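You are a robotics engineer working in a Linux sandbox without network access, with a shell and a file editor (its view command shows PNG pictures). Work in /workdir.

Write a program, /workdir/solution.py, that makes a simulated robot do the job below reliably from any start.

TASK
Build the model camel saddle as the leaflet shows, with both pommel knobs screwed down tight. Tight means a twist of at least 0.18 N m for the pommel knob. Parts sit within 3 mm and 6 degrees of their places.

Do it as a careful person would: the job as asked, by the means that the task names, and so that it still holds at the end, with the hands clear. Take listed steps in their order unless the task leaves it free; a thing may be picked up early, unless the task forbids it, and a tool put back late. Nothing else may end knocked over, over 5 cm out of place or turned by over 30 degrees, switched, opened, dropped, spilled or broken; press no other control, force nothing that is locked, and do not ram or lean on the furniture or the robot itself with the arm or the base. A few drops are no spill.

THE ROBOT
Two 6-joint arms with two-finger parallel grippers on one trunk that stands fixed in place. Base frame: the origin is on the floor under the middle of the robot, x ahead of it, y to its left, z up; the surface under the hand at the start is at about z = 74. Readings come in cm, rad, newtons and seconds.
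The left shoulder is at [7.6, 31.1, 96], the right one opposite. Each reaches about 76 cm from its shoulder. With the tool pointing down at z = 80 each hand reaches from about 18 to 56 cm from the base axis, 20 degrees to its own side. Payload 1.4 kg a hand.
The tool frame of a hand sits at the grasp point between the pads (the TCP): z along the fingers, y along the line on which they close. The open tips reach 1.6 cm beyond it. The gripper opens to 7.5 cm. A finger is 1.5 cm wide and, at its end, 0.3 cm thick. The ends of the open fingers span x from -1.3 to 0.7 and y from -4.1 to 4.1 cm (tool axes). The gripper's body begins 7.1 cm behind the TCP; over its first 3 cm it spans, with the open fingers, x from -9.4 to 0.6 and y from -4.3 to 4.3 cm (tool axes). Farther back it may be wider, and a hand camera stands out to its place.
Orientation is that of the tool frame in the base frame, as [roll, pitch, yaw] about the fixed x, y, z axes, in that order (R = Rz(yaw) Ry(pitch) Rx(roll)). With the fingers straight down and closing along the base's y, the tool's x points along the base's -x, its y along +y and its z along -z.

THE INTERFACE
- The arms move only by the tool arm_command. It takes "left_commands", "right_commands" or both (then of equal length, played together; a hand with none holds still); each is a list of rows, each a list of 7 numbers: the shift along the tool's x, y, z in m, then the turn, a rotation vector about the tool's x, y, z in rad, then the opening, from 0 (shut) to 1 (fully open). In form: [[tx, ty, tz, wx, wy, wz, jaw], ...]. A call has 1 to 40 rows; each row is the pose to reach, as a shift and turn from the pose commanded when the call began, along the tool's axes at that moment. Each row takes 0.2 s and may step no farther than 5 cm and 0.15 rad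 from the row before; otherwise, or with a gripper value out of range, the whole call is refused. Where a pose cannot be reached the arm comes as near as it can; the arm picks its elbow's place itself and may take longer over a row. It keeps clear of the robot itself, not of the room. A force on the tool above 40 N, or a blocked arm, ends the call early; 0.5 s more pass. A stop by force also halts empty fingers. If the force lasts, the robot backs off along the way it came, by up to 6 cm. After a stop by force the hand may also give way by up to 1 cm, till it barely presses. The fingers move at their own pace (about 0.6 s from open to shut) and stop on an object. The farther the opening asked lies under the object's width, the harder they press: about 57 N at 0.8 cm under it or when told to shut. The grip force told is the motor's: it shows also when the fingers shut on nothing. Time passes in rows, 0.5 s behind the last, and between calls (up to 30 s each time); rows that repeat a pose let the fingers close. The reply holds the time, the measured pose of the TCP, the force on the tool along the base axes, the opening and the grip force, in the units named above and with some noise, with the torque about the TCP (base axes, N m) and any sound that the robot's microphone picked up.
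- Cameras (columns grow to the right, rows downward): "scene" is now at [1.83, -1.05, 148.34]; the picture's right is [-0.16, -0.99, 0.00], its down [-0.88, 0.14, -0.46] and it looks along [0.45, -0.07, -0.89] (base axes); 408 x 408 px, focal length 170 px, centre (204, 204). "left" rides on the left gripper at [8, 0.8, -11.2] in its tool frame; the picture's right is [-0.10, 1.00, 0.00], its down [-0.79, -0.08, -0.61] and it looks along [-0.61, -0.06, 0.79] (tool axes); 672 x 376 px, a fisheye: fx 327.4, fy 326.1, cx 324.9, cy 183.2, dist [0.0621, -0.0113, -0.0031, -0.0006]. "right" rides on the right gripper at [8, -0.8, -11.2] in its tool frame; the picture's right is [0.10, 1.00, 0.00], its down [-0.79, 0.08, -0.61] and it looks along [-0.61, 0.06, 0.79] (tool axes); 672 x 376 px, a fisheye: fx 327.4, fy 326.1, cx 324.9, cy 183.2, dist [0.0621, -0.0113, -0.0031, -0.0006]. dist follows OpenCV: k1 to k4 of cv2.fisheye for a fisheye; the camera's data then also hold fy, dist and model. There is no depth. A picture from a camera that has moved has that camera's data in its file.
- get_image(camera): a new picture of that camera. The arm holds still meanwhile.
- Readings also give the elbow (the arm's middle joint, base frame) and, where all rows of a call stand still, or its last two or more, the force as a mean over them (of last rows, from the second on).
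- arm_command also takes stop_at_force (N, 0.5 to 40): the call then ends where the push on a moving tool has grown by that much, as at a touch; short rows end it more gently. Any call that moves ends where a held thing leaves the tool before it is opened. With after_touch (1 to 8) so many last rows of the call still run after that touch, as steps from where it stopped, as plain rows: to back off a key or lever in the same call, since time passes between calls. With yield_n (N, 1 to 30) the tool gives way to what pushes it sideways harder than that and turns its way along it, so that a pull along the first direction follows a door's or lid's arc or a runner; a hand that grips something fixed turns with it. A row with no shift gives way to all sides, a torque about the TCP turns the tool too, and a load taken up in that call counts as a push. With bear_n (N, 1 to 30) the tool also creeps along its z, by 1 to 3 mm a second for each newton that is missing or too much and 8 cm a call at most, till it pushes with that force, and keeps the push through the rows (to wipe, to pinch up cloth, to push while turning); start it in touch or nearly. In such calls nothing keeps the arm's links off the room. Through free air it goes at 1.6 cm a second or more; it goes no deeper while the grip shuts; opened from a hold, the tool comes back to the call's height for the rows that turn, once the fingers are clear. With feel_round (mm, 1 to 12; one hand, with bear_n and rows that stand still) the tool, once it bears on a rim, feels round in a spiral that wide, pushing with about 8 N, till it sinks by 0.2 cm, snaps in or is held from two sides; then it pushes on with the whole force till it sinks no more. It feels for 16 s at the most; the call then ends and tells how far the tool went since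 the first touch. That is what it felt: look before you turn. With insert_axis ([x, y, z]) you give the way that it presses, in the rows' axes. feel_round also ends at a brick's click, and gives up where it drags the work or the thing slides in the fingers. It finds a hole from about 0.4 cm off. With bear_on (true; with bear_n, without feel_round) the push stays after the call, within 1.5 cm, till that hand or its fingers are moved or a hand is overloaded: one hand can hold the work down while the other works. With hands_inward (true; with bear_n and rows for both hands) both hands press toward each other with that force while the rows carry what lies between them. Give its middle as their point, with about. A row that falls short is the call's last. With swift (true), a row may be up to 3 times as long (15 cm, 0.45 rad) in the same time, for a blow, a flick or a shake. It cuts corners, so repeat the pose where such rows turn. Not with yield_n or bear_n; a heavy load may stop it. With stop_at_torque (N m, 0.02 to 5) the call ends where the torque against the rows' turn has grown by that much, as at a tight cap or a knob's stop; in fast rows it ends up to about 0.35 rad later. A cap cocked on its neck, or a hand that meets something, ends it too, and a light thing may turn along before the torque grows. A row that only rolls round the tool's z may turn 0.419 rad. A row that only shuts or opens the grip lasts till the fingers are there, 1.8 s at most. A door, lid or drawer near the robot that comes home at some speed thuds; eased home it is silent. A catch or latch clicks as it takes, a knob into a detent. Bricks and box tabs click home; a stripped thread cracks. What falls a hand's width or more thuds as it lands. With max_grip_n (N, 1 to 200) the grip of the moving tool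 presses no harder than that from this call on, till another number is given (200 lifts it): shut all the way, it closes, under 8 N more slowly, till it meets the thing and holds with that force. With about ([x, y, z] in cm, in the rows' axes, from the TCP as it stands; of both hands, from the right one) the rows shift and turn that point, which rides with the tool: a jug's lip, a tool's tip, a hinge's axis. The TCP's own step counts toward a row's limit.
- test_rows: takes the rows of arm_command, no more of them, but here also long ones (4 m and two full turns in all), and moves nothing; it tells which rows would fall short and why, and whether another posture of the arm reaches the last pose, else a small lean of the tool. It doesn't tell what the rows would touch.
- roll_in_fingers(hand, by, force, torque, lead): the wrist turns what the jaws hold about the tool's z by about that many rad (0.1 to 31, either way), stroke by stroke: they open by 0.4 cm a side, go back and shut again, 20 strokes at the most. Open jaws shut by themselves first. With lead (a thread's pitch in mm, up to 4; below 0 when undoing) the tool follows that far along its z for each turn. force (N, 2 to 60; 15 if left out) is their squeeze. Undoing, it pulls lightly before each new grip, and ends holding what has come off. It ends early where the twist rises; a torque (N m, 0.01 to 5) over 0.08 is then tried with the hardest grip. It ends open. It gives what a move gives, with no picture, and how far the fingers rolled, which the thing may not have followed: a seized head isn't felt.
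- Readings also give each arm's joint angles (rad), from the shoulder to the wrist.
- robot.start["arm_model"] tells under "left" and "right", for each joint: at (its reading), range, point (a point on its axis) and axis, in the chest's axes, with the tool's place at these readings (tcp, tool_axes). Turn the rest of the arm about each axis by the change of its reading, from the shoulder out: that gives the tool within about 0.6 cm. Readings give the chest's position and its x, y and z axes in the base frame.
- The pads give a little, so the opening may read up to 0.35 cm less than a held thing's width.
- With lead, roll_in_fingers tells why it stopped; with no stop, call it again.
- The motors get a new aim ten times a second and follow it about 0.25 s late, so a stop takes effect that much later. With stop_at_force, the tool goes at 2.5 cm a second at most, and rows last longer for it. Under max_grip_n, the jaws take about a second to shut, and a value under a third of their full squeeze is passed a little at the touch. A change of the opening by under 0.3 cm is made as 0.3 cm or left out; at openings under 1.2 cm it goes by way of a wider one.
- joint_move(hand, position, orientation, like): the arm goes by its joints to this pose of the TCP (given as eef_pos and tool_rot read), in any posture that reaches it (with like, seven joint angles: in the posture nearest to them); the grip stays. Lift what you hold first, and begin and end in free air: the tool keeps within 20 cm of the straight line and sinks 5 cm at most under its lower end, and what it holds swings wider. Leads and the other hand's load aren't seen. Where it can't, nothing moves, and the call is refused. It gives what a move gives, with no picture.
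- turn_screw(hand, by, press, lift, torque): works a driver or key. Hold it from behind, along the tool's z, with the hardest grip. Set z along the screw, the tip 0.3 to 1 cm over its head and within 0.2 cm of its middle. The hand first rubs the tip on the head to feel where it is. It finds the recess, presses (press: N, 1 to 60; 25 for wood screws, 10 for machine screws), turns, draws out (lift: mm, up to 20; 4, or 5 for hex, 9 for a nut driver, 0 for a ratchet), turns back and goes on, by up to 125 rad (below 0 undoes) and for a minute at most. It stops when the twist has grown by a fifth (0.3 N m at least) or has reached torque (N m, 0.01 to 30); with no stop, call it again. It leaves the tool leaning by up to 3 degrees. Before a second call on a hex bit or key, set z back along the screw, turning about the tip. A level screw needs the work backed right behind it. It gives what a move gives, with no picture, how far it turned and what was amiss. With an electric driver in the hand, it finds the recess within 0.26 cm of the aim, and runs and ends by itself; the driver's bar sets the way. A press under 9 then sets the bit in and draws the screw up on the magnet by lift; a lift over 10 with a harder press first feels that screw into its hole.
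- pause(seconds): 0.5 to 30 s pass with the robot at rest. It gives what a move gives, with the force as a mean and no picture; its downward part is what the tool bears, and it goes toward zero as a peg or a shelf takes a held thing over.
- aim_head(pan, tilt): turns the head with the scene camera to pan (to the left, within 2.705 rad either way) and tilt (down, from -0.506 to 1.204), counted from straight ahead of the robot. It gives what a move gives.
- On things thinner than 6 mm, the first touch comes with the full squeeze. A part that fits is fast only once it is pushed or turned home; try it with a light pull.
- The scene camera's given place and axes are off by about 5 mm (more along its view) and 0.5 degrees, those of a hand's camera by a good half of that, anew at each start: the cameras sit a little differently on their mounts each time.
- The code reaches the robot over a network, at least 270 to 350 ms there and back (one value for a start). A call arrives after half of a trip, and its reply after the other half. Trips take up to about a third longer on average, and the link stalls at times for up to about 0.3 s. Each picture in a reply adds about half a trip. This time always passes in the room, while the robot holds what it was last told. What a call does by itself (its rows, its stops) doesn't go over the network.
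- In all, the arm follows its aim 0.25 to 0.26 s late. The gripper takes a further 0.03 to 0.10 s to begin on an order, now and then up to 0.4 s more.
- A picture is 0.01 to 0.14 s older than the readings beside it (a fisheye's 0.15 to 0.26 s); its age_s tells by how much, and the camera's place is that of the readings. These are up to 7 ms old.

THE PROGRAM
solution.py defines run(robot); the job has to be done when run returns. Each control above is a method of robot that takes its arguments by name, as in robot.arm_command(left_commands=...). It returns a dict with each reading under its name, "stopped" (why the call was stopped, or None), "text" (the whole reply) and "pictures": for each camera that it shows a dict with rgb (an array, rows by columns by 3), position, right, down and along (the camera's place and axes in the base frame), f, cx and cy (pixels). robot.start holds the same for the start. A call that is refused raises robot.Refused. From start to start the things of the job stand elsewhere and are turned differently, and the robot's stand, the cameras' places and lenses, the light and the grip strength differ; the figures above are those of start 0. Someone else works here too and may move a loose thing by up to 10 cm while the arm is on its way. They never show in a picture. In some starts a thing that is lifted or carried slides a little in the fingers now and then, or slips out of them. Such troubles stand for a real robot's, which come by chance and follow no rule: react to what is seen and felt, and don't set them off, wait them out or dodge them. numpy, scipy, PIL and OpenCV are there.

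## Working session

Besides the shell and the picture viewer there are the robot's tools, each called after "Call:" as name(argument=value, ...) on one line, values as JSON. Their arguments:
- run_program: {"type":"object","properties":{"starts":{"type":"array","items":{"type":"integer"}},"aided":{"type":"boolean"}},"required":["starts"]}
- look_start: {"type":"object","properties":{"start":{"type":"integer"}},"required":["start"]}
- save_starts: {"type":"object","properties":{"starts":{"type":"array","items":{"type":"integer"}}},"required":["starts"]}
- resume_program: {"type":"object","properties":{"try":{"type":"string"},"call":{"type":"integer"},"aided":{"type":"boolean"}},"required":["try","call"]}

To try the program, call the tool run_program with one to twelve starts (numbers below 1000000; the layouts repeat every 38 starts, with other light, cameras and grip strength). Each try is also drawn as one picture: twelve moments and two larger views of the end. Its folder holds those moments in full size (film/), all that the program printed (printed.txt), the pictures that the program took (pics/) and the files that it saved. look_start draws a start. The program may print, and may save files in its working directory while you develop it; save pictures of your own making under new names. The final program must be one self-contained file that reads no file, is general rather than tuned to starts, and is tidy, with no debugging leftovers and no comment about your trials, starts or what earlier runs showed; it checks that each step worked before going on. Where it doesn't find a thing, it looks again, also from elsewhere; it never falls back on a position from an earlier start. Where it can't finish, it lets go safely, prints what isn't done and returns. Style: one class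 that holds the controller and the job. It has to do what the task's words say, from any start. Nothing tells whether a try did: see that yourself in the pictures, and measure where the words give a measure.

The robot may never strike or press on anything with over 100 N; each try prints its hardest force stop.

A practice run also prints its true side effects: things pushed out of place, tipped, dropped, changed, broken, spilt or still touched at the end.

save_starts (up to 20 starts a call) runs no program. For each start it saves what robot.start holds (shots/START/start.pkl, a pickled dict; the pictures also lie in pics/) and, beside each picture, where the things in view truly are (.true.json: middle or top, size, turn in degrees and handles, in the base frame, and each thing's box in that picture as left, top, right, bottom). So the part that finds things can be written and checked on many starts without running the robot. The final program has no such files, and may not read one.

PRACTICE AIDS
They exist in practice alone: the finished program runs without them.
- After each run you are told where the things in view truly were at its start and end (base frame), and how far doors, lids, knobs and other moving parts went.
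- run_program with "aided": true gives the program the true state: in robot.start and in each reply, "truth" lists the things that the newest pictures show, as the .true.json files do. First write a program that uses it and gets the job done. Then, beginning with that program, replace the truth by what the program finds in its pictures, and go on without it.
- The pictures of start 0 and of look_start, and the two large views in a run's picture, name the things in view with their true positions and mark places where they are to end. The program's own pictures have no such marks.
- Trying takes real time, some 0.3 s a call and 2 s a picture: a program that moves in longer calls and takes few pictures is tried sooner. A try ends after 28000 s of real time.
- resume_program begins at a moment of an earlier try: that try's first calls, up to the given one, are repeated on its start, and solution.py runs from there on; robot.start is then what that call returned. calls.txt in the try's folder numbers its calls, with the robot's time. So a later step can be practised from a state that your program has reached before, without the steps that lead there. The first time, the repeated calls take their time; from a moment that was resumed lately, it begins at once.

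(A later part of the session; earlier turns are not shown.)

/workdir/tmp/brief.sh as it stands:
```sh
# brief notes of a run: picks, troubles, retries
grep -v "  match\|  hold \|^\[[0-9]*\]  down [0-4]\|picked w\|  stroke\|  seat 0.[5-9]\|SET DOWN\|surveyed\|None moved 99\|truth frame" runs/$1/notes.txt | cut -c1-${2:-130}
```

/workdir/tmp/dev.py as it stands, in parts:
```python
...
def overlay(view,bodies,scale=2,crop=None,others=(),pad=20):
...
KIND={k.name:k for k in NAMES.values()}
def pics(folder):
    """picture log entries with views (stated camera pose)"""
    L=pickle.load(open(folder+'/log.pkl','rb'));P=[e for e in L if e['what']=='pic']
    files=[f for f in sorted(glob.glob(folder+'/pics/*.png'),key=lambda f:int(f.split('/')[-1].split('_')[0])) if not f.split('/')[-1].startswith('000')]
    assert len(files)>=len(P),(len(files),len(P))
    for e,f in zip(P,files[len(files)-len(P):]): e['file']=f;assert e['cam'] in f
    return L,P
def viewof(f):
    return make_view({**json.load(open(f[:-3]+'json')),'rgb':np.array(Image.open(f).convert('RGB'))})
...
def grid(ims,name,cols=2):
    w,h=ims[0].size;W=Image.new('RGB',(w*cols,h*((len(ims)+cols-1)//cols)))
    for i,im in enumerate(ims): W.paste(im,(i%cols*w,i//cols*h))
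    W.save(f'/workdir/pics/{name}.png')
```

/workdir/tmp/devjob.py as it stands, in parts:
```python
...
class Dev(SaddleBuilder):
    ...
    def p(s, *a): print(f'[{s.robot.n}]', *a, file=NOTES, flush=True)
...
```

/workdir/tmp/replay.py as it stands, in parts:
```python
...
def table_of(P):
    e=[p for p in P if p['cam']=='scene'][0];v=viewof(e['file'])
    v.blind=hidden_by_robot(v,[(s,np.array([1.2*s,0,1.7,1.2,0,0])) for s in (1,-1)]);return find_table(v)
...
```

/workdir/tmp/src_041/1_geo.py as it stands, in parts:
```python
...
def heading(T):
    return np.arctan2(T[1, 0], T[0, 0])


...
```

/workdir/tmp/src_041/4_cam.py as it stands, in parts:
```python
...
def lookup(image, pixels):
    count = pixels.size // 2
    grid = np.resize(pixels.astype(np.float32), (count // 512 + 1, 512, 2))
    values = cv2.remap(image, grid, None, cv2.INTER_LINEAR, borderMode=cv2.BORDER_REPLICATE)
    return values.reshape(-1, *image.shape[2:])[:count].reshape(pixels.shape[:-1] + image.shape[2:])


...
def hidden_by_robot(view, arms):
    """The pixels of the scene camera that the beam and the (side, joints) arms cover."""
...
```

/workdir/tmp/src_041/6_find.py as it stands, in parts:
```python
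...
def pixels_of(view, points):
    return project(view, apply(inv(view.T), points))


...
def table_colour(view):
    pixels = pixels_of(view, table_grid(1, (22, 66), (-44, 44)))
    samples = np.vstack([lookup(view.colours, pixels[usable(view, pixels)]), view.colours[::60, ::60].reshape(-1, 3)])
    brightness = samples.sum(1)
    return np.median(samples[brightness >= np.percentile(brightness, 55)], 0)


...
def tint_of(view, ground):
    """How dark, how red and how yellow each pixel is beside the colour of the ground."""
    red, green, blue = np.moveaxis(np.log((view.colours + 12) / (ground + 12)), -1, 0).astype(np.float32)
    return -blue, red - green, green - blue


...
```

Call:
run_program(starts=[685,686,687,688,689,690,691,692,693,694,695,720], aided=true)

```text
start 685: the program ran to its end; ended at 2360 s after 1256 calls; force stops 0; side effects: none; picture: runs/048_start685/film.png
truly, at the start (base frame, cm): saddle frame middle [31.5, 4.6, 75.2], turned -169.0 degrees; saddle arch middle [48.8, 35.7, 83.3], turned -79.0 degrees; side lattice middle [43.1, -20.1, 78.7], turned -94.0 degrees; pommel collar middle [49.6, 8.1, 75.5], turned 131.0 degrees; saddle arch middle [50.0, 29.4, 83.3], turned -79.0 degrees; side lattice middle [49.1, -20.6, 78.7], turned -94.0 degrees; pommel collar middle [29.4, 19.9, 75.5], turned 116.0 degrees; saddle seat middle [28.2, -22.5, 75.3], turned 110.0 degrees; pommel knob middle [47.5, -42.7, 75.5], turned -19.0 degrees; pommel knob middle [48.9, -33.1, 75.5], turned 100.0 degrees; arch rack middle [49.4, 32.6, 75.3], turned -79.0 degrees; lattice rack middle [46.1, -20.4, 75.3], turned -94.0 degrees
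truly, at the end (base frame, cm): saddle frame middle [29.1, 2.9, 75.2], turned -90.0 degrees; saddle arch middle [29.1, 11.7, 83.2], turned -90.0 degrees; side lattice middle [35.0, 2.8, 78.6], turned -90.0 degrees; pommel collar middle [29.1, -5.9, 88.9], turned 83.0 degrees; saddle arch middle [29.1, -5.9, 83.2], turned -90.0 degrees; side lattice middle [23.1, 2.9, 78.6], turned -90.0 degrees; pommel collar middle [29.0, 11.7, 88.9], turned 30.0 degrees; saddle seat middle [29.1, 2.9, 87.5], turned 90.0 degrees; pommel knob middle [29.1, 11.7, 91.9], turned -4.0 degrees; pommel knob middle [29.1, -5.9, 91.9], turned -105.0 degrees
The saddle is built and both knobs are tight.

start 686: the program ran to its end; ended at 1829 s after 886 calls; force stops 0; side effects: none; picture: runs/048_start686/film.png
truly, at the start (base frame, cm): saddle frame middle [33.4, 15.8, 75.2], turned -2.0 degrees; saddle arch middle [48.1, 49.2, 83.3], turned -126.0 degrees; side lattice middle [46.6, -2.8, 78.7], turned -79.0 degrees; pommel collar middle [44.2, 28.9, 75.5], turned 40.0 degrees; saddle arch middle [44.3, 44.0, 83.3], turned -126.0 degrees; side lattice middle [52.5, -1.7, 78.7], turned -79.0 degrees; pommel collar middle [25.5, 44.3, 75.5], turned 95.0 degrees; saddle seat middle [29.6, -6.7, 75.3], turned 130.0 degrees; pommel knob middle [47.1, -18.6, 75.5], turned 173.0 degrees; pommel knob middle [63.4, -13.8, 75.5], turned -29.0 degrees; arch rack middle [46.2, 46.6, 75.3], turned -126.0 degrees; lattice rack middle [49.5, -2.3, 75.3], turned -79.0 degrees
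truly, at the end (base frame, cm): saddle frame middle [33.5, 15.8, 75.2], turned -2.0 degrees; saddle arch middle [42.3, 15.4, 83.1], turned 178.0 degrees; side lattice middle [33.3, 9.8, 78.6], turned 178.0 degrees; pommel collar middle [24.8, 16.1, 88.9], turned 40.0 degrees; saddle arch middle [24.8, 16.1, 83.2], turned 178.0 degrees; side lattice middle [33.8, 21.7, 78.6], turned -2.0 degrees; pommel collar middle [42.3, 15.4, 88.9], turned 3.0 degrees; saddle seat middle [33.6, 15.7, 87.5], turned 178.0 degrees; pommel knob middle [42.3, 15.4, 91.9], turned -46.0 degrees; pommel knob middle [24.8, 16.1, 91.9], turned 127.0 degrees; arch rack middle [46.2, 46.6, 75.3], turned -126.0 degrees
The saddle is built and both knobs are tight.

start 687: the program ran to its end; ended at 1890 s after 883 calls; force stops 0; side effects: none; picture: runs/048_start687/film.png
truly, at the start (base frame, cm): saddle frame middle [33.5, -0.8, 75.2], turned 2.0 degrees; saddle arch middle [47.8, 22.3, 83.3], turned -98.0 degrees; side lattice middle [47.2, -21.7, 78.7], turned -80.0 degrees; pommel collar middle [31.9, 33.3, 75.5], turned 143.0 degrees; saddle arch middle [47.0, 16.0, 83.3], turned -98.0 degrees; side lattice middle [53.1, -20.6, 78.7], turned -80.0 degrees; pommel collar middle [39.5, 34.7, 75.5], turned -151.0 degrees; saddle seat middle [24.7, -24.2, 75.3], turned -122.0 degrees; pommel knob middle [35.1, -39.1, 75.5], turned -45.0 degrees; pommel knob middle [38.6, -30.4, 75.5], turned 58.0 degrees; lattice rack middle [50.2, -21.2, 75.3], turned -80.0 degrees; arch rack middle [47.4, 19.2, 75.3], turned -98.0 degrees; leaflet middle [70.2, 8.5, 87.3], turned -96.0 degrees
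truly, at the end (base frame, cm): saddle frame middle [31.5, 2.5, 75.2], turned -75.0 degrees; saddle arch middle [29.2, 11.0, 83.2], turned -75.0 degrees; side lattice middle [25.7, 1.0, 78.6], turned -75.0 degrees; pommel collar middle [29.2, 11.0, 88.9], turned 67.0 degrees; saddle arch middle [33.8, -5.9, 83.2], turned -75.0 degrees; side lattice middle [37.3, 4.1, 78.6], turned -75.0 degrees; pommel collar middle [33.8, -5.9, 88.9], turned 131.0 degrees; saddle seat middle [31.5, 2.6, 87.5], turned -75.0 degrees; pommel knob middle [29.2, 11.0, 91.9], turned -100.0 degrees; pommel knob middle [33.8, -5.9, 91.9], turned -161.0 degrees
The saddle is built and both knobs are tight.

start 688: the program ran to its end; ended at 1897 s after 891 calls; force stops 0; side effects: none; picture: runs/048_start688/film.png
truly, at the start (base frame, cm): saddle frame middle [41.8, 6.1, 75.2], turned -73.0 degrees; saddle arch middle [47.0, 39.9, 83.3], turned -108.0 degrees; side lattice middle [45.1, -18.1, 78.7], turned -90.0 degrees; pommel collar middle [47.7, 49.1, 75.5], turned -79.0 degrees; saddle arch middle [45.0, 33.8, 83.3], turned -108.0 degrees; side lattice middle [51.1, -18.1, 78.7], turned -90.0 degrees; pommel collar middle [27.5, 7.3, 75.5], turned 144.0 degrees; saddle seat middle [29.9, -25.7, 75.3], turned -24.0 degrees; pommel knob middle [31.3, -36.4, 75.5], turned 66.0 degrees; pommel knob middle [61.2, -16.2, 75.5], turned 62.0 degrees; lattice rack middle [48.1, -18.1, 75.3], turned -90.0 degrees; arch rack middle [46.0, 36.8, 75.3], turned -108.0 degrees
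truly, at the end (base frame, cm): saddle frame middle [28.0, -0.2, 75.2], turned -90.0 degrees; saddle arch middle [28.1, -9.0, 83.1], turned 90.0 degrees; side lattice middle [34.1, -0.2, 78.6], turned -90.0 degrees; pommel collar middle [28.1, -9.0, 88.9], turned 170.0 degrees; saddle arch middle [28.0, 8.6, 83.2], turned 90.0 degrees; side lattice middle [22.0, -0.2, 78.6], turned -90.0 degrees; pommel collar middle [28.0, 8.6, 88.9], turned 106.0 degrees; saddle seat middle [28.0, -0.1, 87.5], turned 91.0 degrees; pommel knob middle [28.1, -9.0, 91.9], turned -126.0 degrees; pommel knob middle [28.0, 8.6, 91.9], turned -142.0 degrees; arch rack middle [46.0, 36.8, 75.3], turned -108.0 degrees
The saddle is built and both knobs are tight.

start 689: the program ran to its end; ended at 1525 s after 586 calls; force stops 0; side effects: none; picture: runs/048_start689/film.png
truly, at the start (base frame, cm): saddle frame middle [57.9, -3.3, 75.2], turned 56.0 degrees; saddle arch middle [77.2, 13.1, 83.3], turned -137.0 degrees; side lattice middle [39.1, -25.6, 78.7], turned -159.0 degrees; pommel collar middle [41.4, 4.5, 75.5], turned 102.0 degrees; saddle arch middle [72.5, 8.7, 83.3], turned -137.0 degrees; side lattice middle [41.3, -31.2, 78.7], turned -159.0 degrees; pommel collar middle [48.6, 20.3, 75.5], turned 137.0 degrees; saddle seat middle [25.0, -23.0, 75.3], turned 30.0 degrees; pommel knob middle [33.6, -3.6, 75.5], turned 21.0 degrees; pommel knob middle [28.4, -36.8, 75.5], turned -81.0 degrees; lattice rack middle [40.2, -28.4, 75.3], turned -159.0 degrees
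truly, at the end (base frame, cm): saddle frame middle [57.9, -3.3, 75.2], turned 56.0 degrees; saddle arch middle [77.2, 13.1, 83.3], turned -137.0 degrees; side lattice middle [39.1, -25.6, 78.7], turned -159.0 degrees; pommel collar middle [41.4, 4.5, 75.5], turned 102.0 degrees; saddle arch middle [72.5, 8.7, 83.3], turned -137.0 degrees; side lattice middle [41.3, -31.2, 78.7], turned -159.0 degrees; pommel collar middle [48.6, 20.3, 75.5], turned 137.0 degrees; saddle seat middle [25.0, -23.0, 75.3], turned 30.0 degrees; pommel knob middle [33.6, -3.6, 75.5], turned 21.0 degrees; pommel knob middle [28.4, -36.8, 75.5], turned -81.0 degrees; clay pot middle [40.3, -64.4, 78.6], turned -135.0 degrees; lattice rack middle [40.2, -28.4, 75.3], turned -159.0 degrees
trouble: not found: lattice rack
trouble: not found: lattice rack
trouble: not found: lattice rack
trouble: not found: lattice rack
trouble: not found: lattice rack
trouble: not found: lattice rack
trouble: not found: lattice rack
trouble: not found: lattice rack
trouble: not found: lattice rack
trouble: not found: lattice rack
trouble: not found: lattice rack
not done: fit the side lattice, fit the side lattice, fit the arch, fit the arch, fit the seat, fit the collar, fit the collar, fit the knob, fit the knob

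start 690: the program ran to its end; ended at 2082 s after 989 calls; force stops 0; side effects: none; picture: runs/048_start690/film.png
truly, at the start (base frame, cm): saddle frame middle [48.2, 16.2, 75.2], turned 95.0 degrees; saddle arch middle [46.7, 42.1, 83.3], turned -85.0 degrees; side lattice middle [45.5, -8.1, 78.7], turned -92.0 degrees; pommel collar middle [22.9, 12.8, 75.5], turned 114.0 degrees; saddle arch middle [47.3, 35.7, 83.3], turned -85.0 degrees; side lattice middle [51.5, -8.3, 78.7], turned -92.0 degrees; pommel collar middle [27.3, 45.7, 75.5], turned -105.0 degrees; saddle seat middle [31.5, -26.6, 75.3], turned -149.0 degrees; pommel knob middle [21.8, 4.2, 75.5], turned -89.0 degrees; pommel knob middle [27.0, -1.4, 75.5], turned -94.0 degrees; arch rack middle [47.0, 38.9, 75.3], turned -85.0 degrees; lattice rack middle [48.5, -8.2, 75.3], turned -92.0 degrees
truly, at the end (base frame, cm): saddle frame middle [33.2, 2.8, 75.2], turned 74.0 degrees; saddle arch middle [30.8, -5.6, 83.2], turned 74.0 degrees; side lattice middle [27.5, 4.5, 78.6], turned -106.0 degrees; pommel collar middle [30.8, -5.6, 88.9], turned 97.0 degrees; saddle arch middle [35.6, 11.2, 83.2], turned -106.0 degrees; side lattice middle [39.0, 1.1, 78.6], turned -106.0 degrees; pommel collar middle [35.7, 11.2, 88.9], turned -78.0 degrees; saddle seat middle [33.2, 2.8, 87.5], turned -106.0 degrees; pommel knob middle [35.6, 11.2, 91.9], turned 78.0 degrees; pommel knob middle [30.8, -5.6, 91.9], turned 5.0 degrees; arch rack middle [47.0, 38.9, 75.3], turned -85.0 degrees
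trouble: the knob is not where it was
The saddle is built and both knobs are tight.

start 691: the program ran to its end; ended at 2123 s after 1019 calls; force stops 0; side effects: none; picture: runs/048_start691/film.png
truly, at the start (base frame, cm): saddle frame middle [38.4, 21.0, 75.2], turned 0.0 degrees; saddle arch middle [41.7, 41.8, 83.3], turned -99.0 degrees; side lattice middle [41.7, -6.0, 78.7], turned -99.0 degrees; pommel collar middle [21.4, 23.5, 75.5], turned -38.0 degrees; saddle arch middle [40.8, 35.5, 83.3], turned -99.0 degrees; side lattice middle [47.6, -7.0, 78.7], turned -99.0 degrees; pommel collar middle [22.4, 42.5, 75.5], turned -48.0 degrees; saddle seat middle [23.7, -12.2, 75.3], turned -76.0 degrees; pommel knob middle [48.8, -22.0, 75.5], turned -75.0 degrees; pommel knob middle [69.7, -5.2, 75.5], turned -4.0 degrees; arch rack middle [41.3, 38.7, 75.3], turned -99.0 degrees; lattice rack middle [44.7, -6.5, 75.3], turned -99.0 degrees; leaflet middle [71.5, 24.4, 87.3], turned -90.0 degrees
truly, at the end (base frame, cm): saddle frame middle [31.5, 11.3, 75.2], turned -106.0 degrees; saddle arch middle [33.9, 19.7, 83.2], turned 74.0 degrees; side lattice middle [25.8, 12.9, 78.6], turned -106.0 degrees; pommel collar middle [34.0, 19.7, 88.9], turned -7.0 degrees; saddle arch middle [29.1, 2.8, 83.1], turned 74.0 degrees; side lattice middle [37.3, 9.6, 78.6], turned -106.0 degrees; pommel collar middle [29.1, 2.8, 88.9], turned 120.0 degrees; saddle seat middle [31.5, 11.3, 87.5], turned -106.0 degrees; pommel knob middle [29.1, 2.8, 91.9], turned -91.0 degrees; pommel knob middle [33.9, 19.7, 91.9], turned 144.0 degrees; arch rack middle [41.3, 38.7, 75.3], turned -99.0 degrees
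trouble: the arm was stopped: stopped in row 9 (left hand): the held thing left the tool; the commanded pose is now the measured one
trouble: the arm was stopped: a pose is out of reach
trouble: the arm was stopped: a pose is out of reach
trouble: the knob is not where it was
trouble: the arm was stopped: stopped in row 5 (right hand): the held thing left the tool; the commanded pose is now the measured one
trouble: the knob does not lie as it seemed to
trouble: the knob does not lie as it seemed to
The saddle is built and both knobs are tight.

start 692: the program ran to its end; ended at 1911 s after 930 calls; force stops 0; side effects: none; picture: runs/048_start692/film.png
truly, at the start (base frame, cm): saddle frame middle [39.6, 2.9, 75.2], turned 158.0 degrees; saddle arch middle [47.0, 31.0, 83.3], turned -73.0 degrees; side lattice middle [42.2, -27.2, 78.7], turned -99.0 degrees; pommel collar middle [18.8, 17.9, 75.5], turned 37.0 degrees; saddle arch middle [48.9, 24.9, 83.3], turned -73.0 degrees; side lattice middle [48.1, -28.2, 78.7], turned -99.0 degrees; pommel collar middle [33.8, 27.1, 75.5], turned 60.0 degrees; saddle seat middle [29.9, -24.0, 75.3], turned 118.0 degrees; pommel knob middle [58.0, -32.2, 75.5], turned -157.0 degrees; pommel knob middle [52.4, -43.4, 75.5], turned 22.0 degrees; arch rack middle [47.9, 27.9, 75.3], turned -73.0 degrees; lattice rack middle [45.1, -27.7, 75.3], turned -99.0 degrees; leaflet middle [69.3, -4.2, 87.3], turned -90.0 degrees
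truly, at the end (base frame, cm): saddle frame middle [31.6, 1.8, 75.2], turned 90.0 degrees; saddle arch middle [31.6, 10.6, 83.2], turned 89.0 degrees; side lattice middle [25.6, 1.8, 78.6], turned -90.0 degrees; saddle arch middle [31.5, -6.9, 83.2], turned -90.0 degrees; side lattice middle [37.6, 1.8, 78.6], turned -90.0 degrees; pommel collar middle [31.6, 10.6, 88.9], turned -32.0 degrees; saddle seat middle [31.6, 1.8, 87.5], turned -90.0 degrees; pommel knob middle [31.6, 10.6, 91.9], turned 78.0 degrees; pommel knob middle [31.5, -6.9, 91.9], turned 93.0 degrees
The saddle is built and both knobs are tight.

start 693: the program ran to its end; ended at 1876 s after 946 calls; force stops 0; side effects: none; picture: runs/048_start693/film.png
truly, at the start (base frame, cm): saddle frame middle [47.7, 18.4, 75.2], turned -167.0 degrees; saddle arch middle [48.0, 46.6, 83.3], turned -105.0 degrees; side lattice middle [56.4, -8.0, 78.7], turned -107.0 degrees; pommel collar middle [34.3, 46.5, 75.5], turned 165.0 degrees; saddle arch middle [46.4, 40.5, 83.3], turned -105.0 degrees; side lattice middle [62.1, -9.7, 78.7], turned -107.0 degrees; pommel collar middle [31.4, 38.3, 75.5], turned 5.0 degrees; saddle seat middle [40.8, -25.5, 75.3], turned -114.0 degrees; pommel knob middle [51.5, -23.5, 75.5], turned 30.0 degrees; pommel knob middle [45.2, 4.0, 75.5], turned -9.0 degrees; arch rack middle [47.2, 43.5, 75.3], turned -105.0 degrees
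truly, at the end (base frame, cm): saddle frame middle [33.6, 9.1, 75.2], turned 89.0 degrees; saddle arch middle [33.7, 17.9, 83.1], turned 89.0 degrees; side lattice middle [27.6, 9.2, 78.6], turned -91.0 degrees; pommel collar middle [33.5, 0.3, 88.9], turned 36.0 degrees; saddle arch middle [33.5, 0.3, 83.2], turned 89.0 degrees; side lattice middle [39.6, 9.1, 78.6], turned -91.0 degrees; pommel collar middle [33.7, 17.9, 88.9], turned -76.0 degrees; saddle seat middle [33.6, 9.1, 87.5], turned -91.0 degrees; pommel knob middle [33.5, 0.3, 91.9], turned 177.0 degrees; pommel knob middle [33.7, 17.9, 91.9], turned 24.0 degrees; arch rack middle [47.3, 43.5, 75.3], turned -106.0 degrees
trouble: the collar is not where it was
The saddle is built and both knobs are tight.

start 694: the program ran to its end; ended at 2000 s after 952 calls; force stops 0; side effects: none; picture: runs/048_start694/film.png
truly, at the start (base frame, cm): saddle frame middle [33.7, -2.3, 75.2], turned -173.0 degrees; saddle arch middle [45.1, 20.4, 83.3], turned -66.0 degrees; side lattice middle [53.0, -19.7, 78.7], turned -97.0 degrees; pommel collar middle [37.5, 34.4, 75.5], turned -153.0 degrees; saddle arch middle [47.7, 14.5, 83.3], turned -66.0 degrees; side lattice middle [58.9, -20.4, 78.7], turned -97.0 degrees; pommel collar middle [23.7, 16.3, 75.5], turned 58.0 degrees; saddle seat middle [37.6, -23.5, 75.3], turned -29.0 degrees; pommel knob middle [38.8, -35.6, 75.5], turned 38.0 degrees; pommel knob middle [65.6, -40.5, 75.5], turned 77.0 degrees; lattice rack middle [56.0, -20.0, 75.3], turned -97.0 degrees; arch rack middle [46.4, 17.5, 75.3], turned -66.0 degrees
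truly, at the end (base frame, cm): saddle frame middle [29.2, 0.2, 75.2], turned -90.0 degrees; saddle arch middle [29.2, 9.0, 83.2], turned -90.0 degrees; side lattice middle [23.2, 0.2, 78.6], turned -90.0 degrees; pommel collar middle [29.3, -8.6, 88.9], turned 141.0 degrees; saddle arch middle [29.3, -8.5, 83.2], turned -90.0 degrees; side lattice middle [35.2, 0.2, 78.6], turned -90.0 degrees; pommel collar middle [29.2, 9.0, 88.9], turned -105.0 degrees; saddle seat middle [29.2, 0.2, 87.5], turned 91.0 degrees; pommel knob middle [29.3, -8.5, 91.9], turned -163.0 degrees; pommel knob middle [29.2, 9.0, 91.9], turned -43.0 degrees
The saddle is built and both knobs are tight.

start 695: the program ran to its end; ended at 1887 s after 911 calls; force stops 0; side effects: none; picture: runs/048_start695/film.png
truly, at the start (base frame, cm): saddle frame middle [34.2, 17.3, 75.2], turned -165.0 degrees; saddle arch middle [47.4, 39.7, 83.3], turned -87.0 degrees; side lattice middle [41.7, -14.4, 78.7], turned -90.0 degrees; pommel collar middle [28.2, 31.4, 75.5], turned 44.0 degrees; saddle arch middle [47.7, 33.3, 83.3], turned -87.0 degrees; side lattice middle [47.7, -14.4, 78.7], turned -90.0 degrees; pommel collar middle [54.9, 18.7, 75.5], turned 170.0 degrees; saddle seat middle [34.0, -35.6, 75.3], turned -114.0 degrees; pommel knob middle [31.9, -9.3, 75.5], turned -172.0 degrees; pommel knob middle [45.9, 1.9, 75.5], turned -98.0 degrees; arch rack middle [47.5, 36.5, 75.3], turned -87.0 degrees; lattice rack middle [44.7, -14.4, 75.3], turned -90.0 degrees; leaflet middle [69.8, 6.6, 87.3], turned -94.0 degrees
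truly, at the end (base frame, cm): saddle frame middle [34.2, 17.3, 75.2], turned -166.0 degrees; saddle arch middle [42.7, 19.5, 83.2], turned -166.0 degrees; side lattice middle [32.7, 23.1, 78.6], turned 14.0 degrees; pommel collar middle [25.7, 15.1, 88.9], turned 62.0 degrees; saddle arch middle [25.7, 15.2, 83.2], turned -166.0 degrees; side lattice middle [35.7, 11.5, 78.6], turned -166.0 degrees; pommel collar middle [42.6, 19.5, 88.9], turned -39.0 degrees; saddle seat middle [34.2, 17.3, 87.5], turned -165.0 degrees; pommel knob middle [25.7, 15.2, 91.9], turned 1.0 degrees; pommel knob middle [42.7, 19.5, 91.9], turned 100.0 degrees; arch rack middle [47.5, 36.5, 75.3], turned -87.0 degrees
trouble: the arm was stopped: stopped in row 6 (left hand): the held thing left the tool; the commanded pose is now the measured one
The saddle is built and both knobs are tight.

start 720: the program ran to its end; ended at 3121 s after 1342 calls; force stops 0; side effects: none; picture: runs/048_start720/film.png
truly, at the start (base frame, cm): saddle frame middle [50.3, 9.2, 75.2], turned -87.0 degrees; saddle arch middle [40.5, 33.5, 83.3], turned -94.0 degrees; side lattice middle [47.5, -14.2, 78.7], turned -94.0 degrees; pommel collar middle [23.0, 38.2, 75.5], turned 8.0 degrees; saddle arch middle [40.1, 27.1, 83.3], turned -94.0 degrees; side lattice middle [53.5, -14.6, 78.7], turned -94.0 degrees; pommel collar middle [26.2, 12.0, 75.5], turned -45.0 degrees; saddle seat middle [31.2, -24.7, 75.3], turned 59.0 degrees; pommel knob middle [66.5, -10.3, 75.5], turned -159.0 degrees; pommel knob middle [69.6, -27.4, 75.5], turned -40.0 degrees; arch rack middle [40.3, 30.3, 75.3], turned -94.0 degrees; lattice rack middle [50.5, -14.4, 75.3], turned -94.0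 degrees
truly, at the end (base frame, cm): saddle frame middle [28.7, 5.5, 75.2], turned -91.0 degrees; saddle arch middle [30.7, 13.9, 77.3], turned 85.0 degrees; side lattice middle [34.7, 5.3, 78.6], turned -92.0 degrees; pommel collar middle [23.0, 38.2, 75.5], turned 8.0 degrees; saddle arch middle [28.4, -2.6, 83.2], turned -91.0 degrees; side lattice middle [22.7, 5.6, 78.6], turned 88.0 degrees; pommel collar middle [36.3, 43.4, 75.5], turned 22.0 degrees; saddle seat middle [28.6, 6.5, 85.4], turned 89.0 degrees; pommel knob middle [66.5, -10.3, 75.5], turned -159.0 degrees; pommel knob middle [69.6, -27.4, 75.5], turned -40.0 degrees; arch rack middle [40.3, 30.3, 75.3], turned -94.0 degrees
trouble: the seat is not in its place
trouble: not found: seat
trouble: not found: seat
trouble: not found: seat
trouble: not found: seat
trouble: not found: seat
trouble: not found: seat
trouble: not found: seat
trouble: not found: seat
trouble: not found: seat
trouble: not found: seat
not done: fit the seat, fit the collar, fit the collar, fit the knob, fit the knob
```

```bash
cd /workdir && bash tmp/brief.sh 048_start720 220 | head -40; echo; head -30 runs/048_start689/notes.txt | cut -c1-200; ls -d runs/*_start* | awk -F start '{ if ($2 % 38 == 5) print $0}' | tr '\n' ' '
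```

```text
[12] calib l [-0.06 -0.35 -0.64] err [-0.3  0.4 -0.4 -0.2 -2.6  2.2]
[22] calib r [ 0.13  0.04 -0.53] err [-1.   0.3  0.2 -0.8 -0.5  1.3]
[38] PICK l collar [27. 12.] at [0. 0.] pitch 0 yaw -45 cost 0.4
[67] PICK l frame [51. 10.] at [0. 6.] pitch 20 yaw 180 cost 2.0
[98] PICK r side lattice [ 48. -13.] at [-1.5  0. ] pitch 0 yaw 0 cost 0.2
[121]   hold* side lattice 0.78 0.78 n51 c5 [-0.06 -0.08  0.86 -0.15 -0.4  -0.02] true-believed [ 0.08  0.01 -0.87] yaw 0.2 tilt 1/0.4
[125]   hold* side lattice 0.65 0.57 n52 c2 [ 0.08  0.09 -0.8   0.11  0.7  -0.16] true-believed [-0.09  0.06 -0.06] yaw -0.6 tilt 1/1.0
[140] PICK r side lattice [ 54. -14.] at [-1.5  0. ] pitch 10 yaw 0 cost 0.5
[180] PICK r side lattice [ 54. -14.] at [ 1.5 -0. ] pitch 0 yaw 180 cost 0.5
[221] PICK l arch [41. 34.] at [0. 0.] pitch 0 yaw 0 cost 0.2
[260] PICK l arch [40. 28.] at [0. 0.] pitch 15 yaw 180 cost 0.4
[302] PICK r seat [ 32. -24.] at [-3.  0.] pitch 10 yaw 0 cost 1.0
[341]   hold* seat 0.81 0.69 n280 c8 [ 0.13  0.   -0.59 -0.01  7.95 -0.1 ] true-believed [ 0.11  0.02 -0.06] yaw -0.9 tilt 8/7.8
[343]   hold* seat 0.75 0.69 n284 c11 [-0.44  0.01 -0.58 -0.   14.21 -0.04] true-believed [ 0.03 -0.03  0.05] yaw -0.7 tilt 11/10.8
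[345]   hold* seat 0.45 0.42 n172 c15 [-0.49  0.01 -0.67 -0.02 15.94 -0.19] true-believed [-0.08  0.02  0.04] yaw -1.0 tilt 11/10.8
[357]   hold* seat 0.58 0.56 n180 c0 [-0.01  0.    0.2  -0.05 -0.14 -0.02] true-believed [-0.04  0.04 -0.27] yaw -0.7 tilt 2/1.7
[395]   seat 0.22 dz -0.07
[395] TROUBLE check_seat:1696 < check_seat:2236 < insert:1684 < insert:2255 < deliver:1725
[413] TROUBLE survey:1400 < survey:2233
[525] TROUBLE survey:1400 < survey:2233
[625] TROUBLE survey:1400 < survey:2233
[730] TROUBLE survey:1400 < survey:2233
[834] TROUBLE survey:1400 < survey:2233
[935] TROUBLE survey:1400 < survey:2233
[1050] TROUBLE survey:1400 < survey:2233
[1133] TROUBLE survey:1400 < survey:2233
[1248] TROUBLE survey:1400 < survey:2233
[1339] TROUBLE survey:1400 < survey:2233

[19] calib l [ 0.49 -0.07 -0.29] err [-0.1 -0.2 -0.  -2.3  0.8  2.2]
[30] calib r [0.12 0.11 0.18] err [ 0.5 -0.7  0.2 -3.   2.  -2.6]
[69] found knob [74.1 -9.6] right moved 99 err 40.9
[69] TROUBLE survey:1400 < survey:2233
[86]   match l cam [-0.1 -0.1  0.2  0.3  0.  -0.3] frame:0.90/0.84n343d0.0 rchrack:0.88/0.86n277d0.0 seat:0.84/0.82n222d0.0 knob!!:0.16/0.12n19d0.0 0.3s
[89]   match l cam [0.1 0.2 0.  0.1 0.  0.2] frame:0.93/0.93n142d0.0 rchrack:0.88/0.87n185d0.0 seat:0.75/0.73n153d0.0 knob:0.85/0.82n20d0.0 knob!!:0.23/0.18n13d0.0 collar:0.92/0.90n17d0.0 collar:0.84/
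[92]   match l cam [-0.1 -0.1  0.   0.1 -0.1 -0.1] frame:0.92/0.91n220d0.0 rchrack:0.82/0.80n200d0.0 knob!!:0.20/0.18n16d0.0 0.2s
[95]   match l cam [ 0.1  0.  -0.   0.2  0.2 -0.1] frame:0.91/0.88n315d0.0 rchrack:0.90/0.86n83d0.0 seat:0.83/0.81n224d0.0 knob:0.94/0.90n21d0.0 knob!!:0.16/0.15n19d0.0 0.4s
[98]   match l cam [ 0.  -0.1  0.1 -0.  -0.1 -0.1] frame:0.87/0.84n234d0.0 rchrack:0.86/0.83n226d0.0 seat:0.83/0.80n209d0.0 knob!!:0.15/0.13n20d0.0 0.3s
[107]   match r cam [-0.   0.  -0.  -0.1  0.1 -0. ] frame:0.84/0.83n320d0.0 rchrack:0.88/0.85n50d0.0 knob:0.94/0.92n15d0.0 knob!!:0.40/0.37n25d0.0 collar:0.92/0.89n22d0.0 collar:0.90/0.87n17d0.0 0.2s
[110] TROUBLE survey:1400 < survey:2233
[130]   match l cam [ 0.   0.   0.   0.2  0.1 -0. ] frame:0.90/0.88n338d0.0 rchrack:0.87/0.82n219d0.0 seat:0.84/0.83n207d0.0 knob:0.87/0.82n33d0.0 knob!!:0.13/0.11n19d0.0 0.4s
[139]   match r cam [-0.1 -0.2 -0.   0.2 -0.2 -0.1] frame:0.89/0.87n171d0.1 rchrack:0.87/0.86n138d0.0 knob!!:0.23/0.16n26d0.0 collar:0.91/0.83n20d0.0 0.2s
[142]   match r cam [-0.2 -0.   0.1 -0.3  0.1  0. ] frame:0.91/0.87n62d0.1 seat:0.83/0.80n138d0.0 knob:0.93/0.92n26d0.0 knob!!:0.30/0.24n18d0.0 collar:0.92/0.89n17d0.0 collar:0.87/0.81n13d0.0 0.2s
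[154]   match r cam [ 0.  -0.2 -0.   0.2 -0.1 -0.2] frame:0.90/0.89n315d0.0 rchrack:0.83/0.80n69d0.0 knob!!:0.19/0.15n21d0.0 collar:0.93/0.91n21d0.0 0.2s
[157]   match r cam [ 0.   0.  -0.  -0.1  0.1  0. ] frame:0.87/0.86n152d0.0 rchrack:0.85/0.81n213d0.0 knob!!:0.27/0.15n28d0.0 collar:0.89/0.82n19d0.0 0.2s
[157] TROUBLE survey:1400 < survey:2233
[159]   match r cam [ 0. -0. -0. -0. -0. -0.] frame:0.87/0.86n152d0.0 rchrack:0.85/0.81n213d0.0 knob!!:0.27/0.15n28d0.0 collar:0.90/0.84n19d0.0 0.2s
[174]   match l cam [-0.1  0.  -0.  -0.1 -0.1  0.2] frame:0.89/0.88n224d0.0 rchrack:0.87/0.87n240d0.0 knob!!:0.17/0.16n19d0.0 0.2s
[177]   match l cam [-0.   0.  -0.   0.2 -0.2  0.1] frame:0.90/0.89n234d0.0 knob:0.94/0.91n23d0.0 knob!!:0.23/0.19n14d0.0 collar:0.93/0.88n19d0.0 collar:0.92/0.90n22d0.0 0.2s
[182]   match r cam [ 0.  -0.  -0.   0.2 -0.3  0. ] frame:0.89/0.87n196d0.0 rchrack:0.83/0.80n110d0.0 seat:0.86/0.84n118d0.0 knob:0.90/0.87n26d0.0 knob!!:0.30/0.21n18d0.0 0.3s
[192]   match r cam [ 0.  -0.2  0.1  0.1  0.2 -0.2] frame:0.89/0.87n216d0.0 rchrack:0.85/0.81n223d0.0 knob!!:0.30/0.24n25d0.0 0.2s
[198]   match l cam [ 0.1 -0.  -0.1  0.   0.2 -0.1] frame:0.91/0.89n261d0.0 rchrack:0.82/0.76n92d0.0 knob!!:0.23/0.19n15d0.0 collar:0.91/0.87n22d0.0 collar:0.90/0.88n14d0.0 0.2s
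[204]   match r cam [-0.1  0.  -0.  -0.1 -0.2  0.2] frame:0.88/0.86n242d0.0 rchrack:0.87/0.85n57d0.0 knob:0.92/0.90n30d0.1 knob!!:0.27/0.18n22d0.0 collar:0.95/0.94n20d0.0 collar:0.86/0.78n15d0.0 0.2s
[209]   match l cam [ 0.  -0.1  0.1  0.1 -0.2 -0.1] frame:0.90/0.88n217d0.0 rchrack:0.77/0.73n156d0.0 knob!!:0.25/0.20n13d0.0 collar:0.95/0.94n15d0.0 collar:0.89/0.84n23d0.0 0.2s
[212]   match l cam [-0.  -0.1  0.   0.1 -0.   0. ] frame:0.90/0.86n272d0.0 rchrack:0.87/0.82n208d0.0 seat:0.84/0.83n225d0.0 knob!!:0.12/0.12n20d0.0 0.3s
[215]   match l cam [-0.1  0.1  0.1 -0.1 -0.2  0.1] frame:0.91/0.88n326d0.0 rchrack:0.87/0.84n275d0.0 seat:0.84/0.82n150d0.0 knob:0.92/0.90n31d0.0 knob!!:0.17/0.10n13d0.0 collar:0.62/0.59n12d0.1 0.4s
[218]   match l cam [ 0.  -0.1  0.  -0.1  0.1 -0.1] frame:0.90/0.89n272d0.0 rchrack:0.82/0.79n147d0.0 knob!!:0.24/0.20n15d0.0 collar:0.90/0.78n14d0.1 0.2s
[224] TROUBLE survey:1400 < survey:2233
[241]   match l cam [ 0.  -0.  -0.1 -0.   0.2 -0.1] frame:0.88/0.86n253d0.0 rchrack:0.87/0.85n193d0.0 seat:0.79/0.78n184d0.0 knob:0.97/0.96n14d0.0 knob!!:0.18/0.18n19d0.0 0.4s
runs/008_start5 runs/023_start5 runs/028_start385 runs/031_start461 runs/033_start499 runs/037_start613 runs/038_start613 runs/048_start689 
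```

View /workdir/runs/048_start689/film.png

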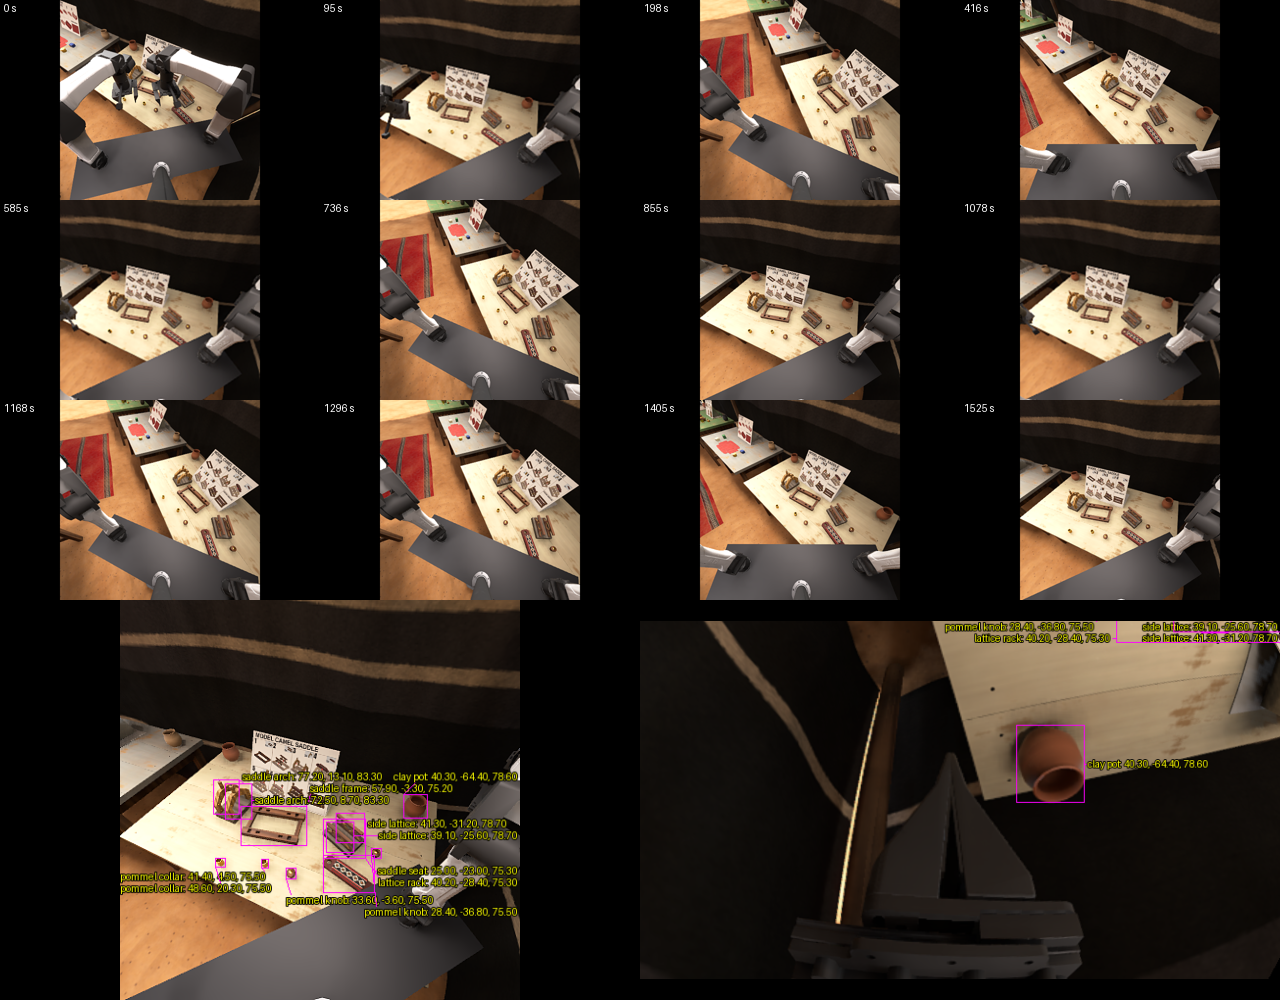

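```bash
cd /workdir && python3 - <<'EOF'
exec(open('tmp/replay.py').read().split("if __name__")[0])
d='runs/048_start689';L,P=pics(d)
print([(e['n'],e['cam'][0]) for e in P[:16]])
e=P[6]
for t in e['things']: print(t['kind'],t['T'][:3,3],round(np.degrees(heading(t['T']))),t['lost'])
ns=[e['n'] for e in P if e['cam']=='scene'][:4]
ims=[]
for n in ns[:3]:
    q=[p for p in P if p['n']==n][0];v=viewof(q['file'])
    ims.append(overlay(v,[(KIND[t['kind']].form,t['T']) for t in e['things'] if t['T'][2,3]>0],1.6))
grid(ims,'a689',3)
EOF
```

```text
[(6, 's'), (8, 's'), (10, 's'), (14, 'l'), (16, 'l'), (19, 'l'), (25, 'r'), (27, 'r'), (30, 'r'), (36, 'l'), (39, 'l'), (42, 'l'), (45, 'l'), (48, 'l'), (54, 'r'), (60, 'l')]
leaflet [   0.    0. -999.] 0 inf
frame [58.24 -3.51 74.  ] 56 0.0
arch rack [75.23 10.75 74.  ] 43 0.0
arch [72.9   8.56 75.1 ] 43 0.0
arch [77.56 12.95 75.1 ] 43 0.0
lattice rack [   0.    0. -999.] 0 inf
side lattice [   0.    -3.  -997.9] 0 0.0
side lattice [   0.     3.  -997.9] 0 0.0
seat [   0.    0. -999.] 0 inf
knob [   0.    0. -999.] 0 inf
knob [   0.    0. -999.] 0 inf
collar [   0.    0. -999.] 0 inf
collar [   0.    0. -999.] 0 inf
```

View /workdir/pics/a689.png

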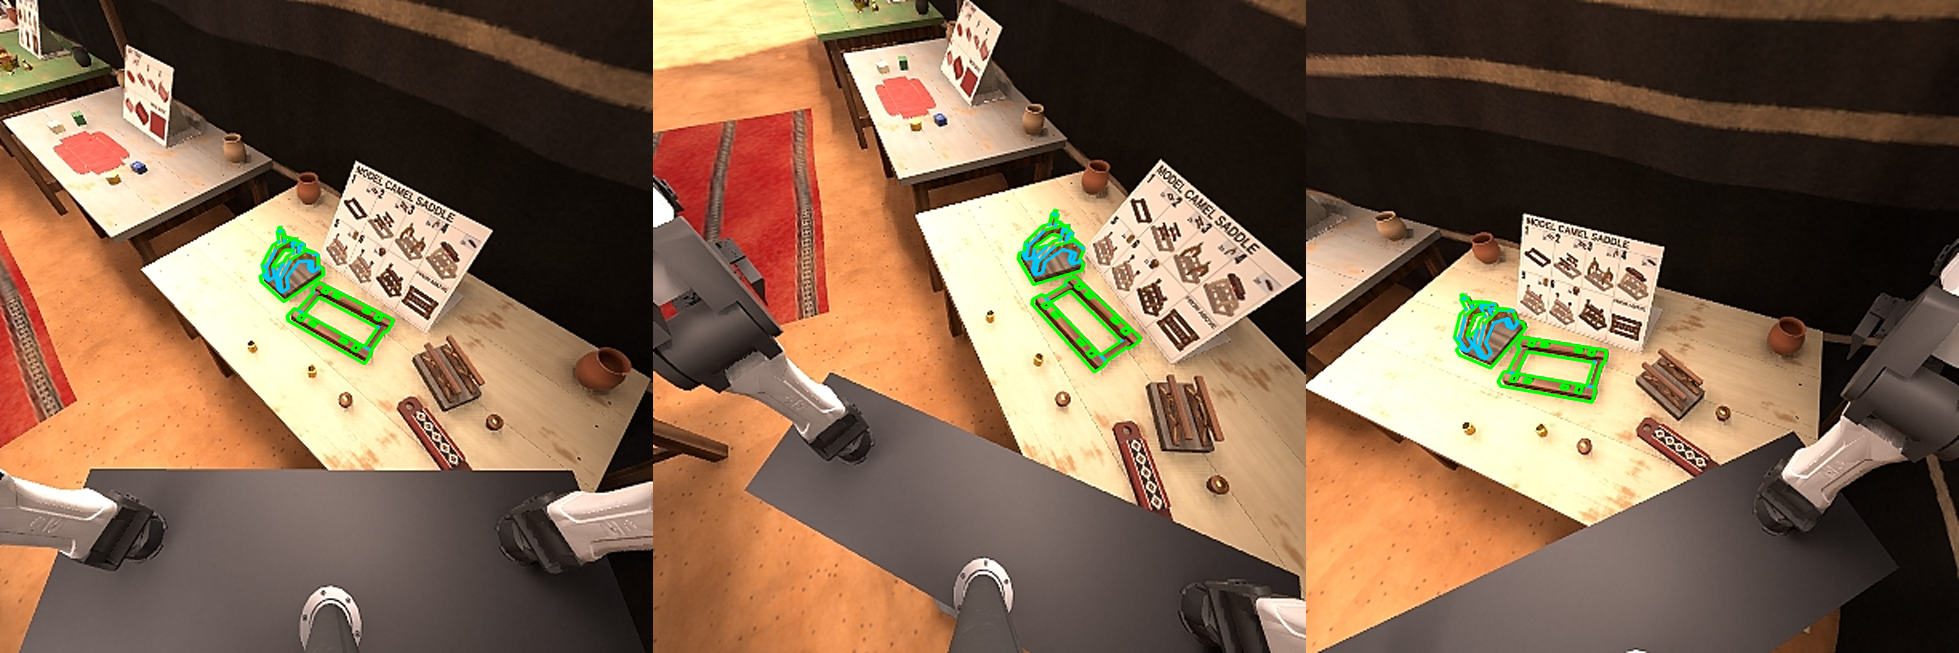

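```bash
cd /workdir && sed -n 1,45p src/4_cam.py; python3 - <<'EOF'
exec(open('tmp/replay.py').read().split("if __name__")[0])
d='runs/048_start689';L,P=pics(d)
tab=table_of(P);print(tab.corners[tab.corners[:,2]>100][:,:2].tolist())
v=viewof(P[0]['file']);v.blind=hidden_by_robot(v,[(s,np.array([1.2*s,0,1.7,1.2,0,0])) for s in (1,-1)])
g=table_colour(v);print(g)
t=np.dstack(tint_of(v,g))
for p in ([60,30],[45,10],[35,-10],[50,-20],[45,-45],[25,-45],[30,30],[20,40]):
    px=pixels_of(v,np.array([[*p,74.]]));print(p,lookup(v.colours,px),lookup(t,px))
EOF
ls shots | wc -l; ls tmp/*.py | tr '\n' ' '
```

```text
# ---------------------------------------------------------------- pictures

GREY = np.float32([0.1, 0.25, 0.65])


def make_view(picture):
    """A picture with its lens and its stated camera pose."""
    axes = np.array([picture["right"], picture["down"], picture["along"]], float).T
    rgb = np.ascontiguousarray(picture["rgb"])
    focal = np.array([picture["f"], picture.get("fy", picture["f"])], float)
    bend = np.array(picture["dist"], float) if picture.get("model") == "fisheye" else None
    return Record(rgb=rgb, colours=rgb.astype(np.float32), focal=focal, bend=bend,
                  centre=np.array([picture["cx"], picture["cy"]], float), size=np.array(rgb.shape[1::-1]),
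                  T=pose(picture["position"], Rotation.from_matrix(axes).as_matrix()), blind=None, table=None)


def bent(angle, k):
    a2 = angle * angle
    return angle * (1 + a2 * (k[0] + a2 * (k[1] + a2 * (k[2] + a2 * k[3]))))


def project(view, points):
    """Pixels of points given in the camera's axes."""
    if view.bend is None:
        return points[..., :2] / np.maximum(points[..., 2:], 1e-3) * view.focal + view.centre
    r = np.maximum(norm(points[..., :2], axis=-1, keepdims=True), 1e-9)
    angle = np.minimum(np.arctan2(r, points[..., 2:]), 1.3)
    return points[..., :2] / r * bent(angle, view.bend) * view.focal + view.centre


def rays_of(view, pixels):
    """Unit rays, in the camera's axes, through the pixels."""
    xy = (np.asarray(pixels, float) - view.centre) / view.focal
    if view.bend is None:
        return unit(np.concatenate([xy, np.ones_like(xy[..., :1])], -1))
    r = np.maximum(norm(xy, axis=-1, keepdims=True), 1e-9)
    table = np.linspace(0, 1.3, 400)
    angle = np.interp(r, bent(table, view.bend), table)
    return np.concatenate([xy / r * np.sin(angle), np.cos(angle)], -1)


def usable(view, pixels, border=3):
    inside = ((pixels > border) & (pixels < view.size - 1 - border)).all(-1)
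    if view.blind is not None:
        at = np.clip(np.rint(pixels), 0, view.size - 1).astype(int)
[[51.0, -26.0], [53.0, -26.0], [20.0, -22.0], [20.0, -12.0], [21.0, -2.0], [95.0, -2.0], [22.0, 2.0], [119.0, 18.0], [119.0, 20.0], [89.0, 50.0], [78.0, 58.0], [80.0, 58.0]]
[254.72 247.44 198.17]
[60, 30] [[255.   254.75 230.58]] [[-0.14 -0.03 -0.12]]
[45, 10] [[255.   255.   218.29]] [[-0.09 -0.03 -0.06]]
[35, -10] [[249.66 231.26 177.37]] [[0.1  0.05 0.04]]
[50, -20] [[254.56 227.21 172.27]] [[0.13 0.08 0.05]]
[45, -45] [[212.   170.   126.78]] [[0.42 0.18 0.06]]
[25, -45] [[218.1  173.91 131.82]] [[0.38 0.19 0.05]]
[30, 30] [[247.41 150.32  85.1 ]] [[0.77 0.44 0.3 ]]
[20, 40] [[248.75 181.91 110.48]] [[0.54 0.27 0.25]]
44
tmp/7_before_hold.py tmp/aid.py tmp/aided.py tmp/ba.py tmp/ba2.py tmp/back.py tmp/back2.py tmp/base.py tmp/base2.py tmp/build.py tmp/c616.py tmp/cams.py tmp/col.py tmp/d1.py tmp/d2.py tmp/d3.py tmp/data.py tmp/dead.py tmp/dev.py tmp/devjob.py tmp/dia.py tmp/dragtest.py tmp/drop.py tmp/droptest.py tmp/e1.py tmp/e2.py tmp/ed.py tmp/exp.py tmp/exp2.py tmp/exp3.py tmp/fing.py tmp/flat.py tmp/flat2.py tmp/flat3.py tmp/ft.py tmp/ft2.py tmp/ft3.py tmp/hold2.py tmp/hold3.py tmp/hold4.py tmp/hold5.py tmp/hold6.py tmp/hold6a.py tmp/hold6b.py tmp/holdtest.py tmp/job.py tmp/k504.py tmp/kfit.py tmp/kin.py tmp/kn.py tmp/lat2.py tmp/lay.py tmp/lay2.py tmp/lay3.py tmp/loose.py tmp/low.py tmp/mklay.py tmp/mkstate.py tmp/models0.py tmp/noway.py tmp/params.py tmp/pol.py tmp/probe.py tmp/pull.py tmp/q1.py tmp/q2.py tmp/q3.py tmp/q4.py tmp/q5.py tmp/r621.py tmp/r627.py tmp/r642.py tmp/r650.py tmp/red.py tmp/replay.py tmp/rests.py tmp/rests2.py tmp/round1.py tmp/round2.py tmp/round3.py tmp/rstat.py tmp/seatfit.py tmp/seatfit2.py tmp/seatfit3.py tmp/seatfit4.py tmp/sends.py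 tmp/sheet.py tmp/sim.py tmp/simfall.py tmp/simn.py tmp/slide.py tmp/slips.py tmp/solution_037.py tmp/solution_042.py tmp/state.py tmp/stiff.py tmp/stopper.py tmp/t.py tmp/tab.py tmp/tight.py tmp/tries.py tmp/up.py tmp/v1.py tmp/v2.py 
```

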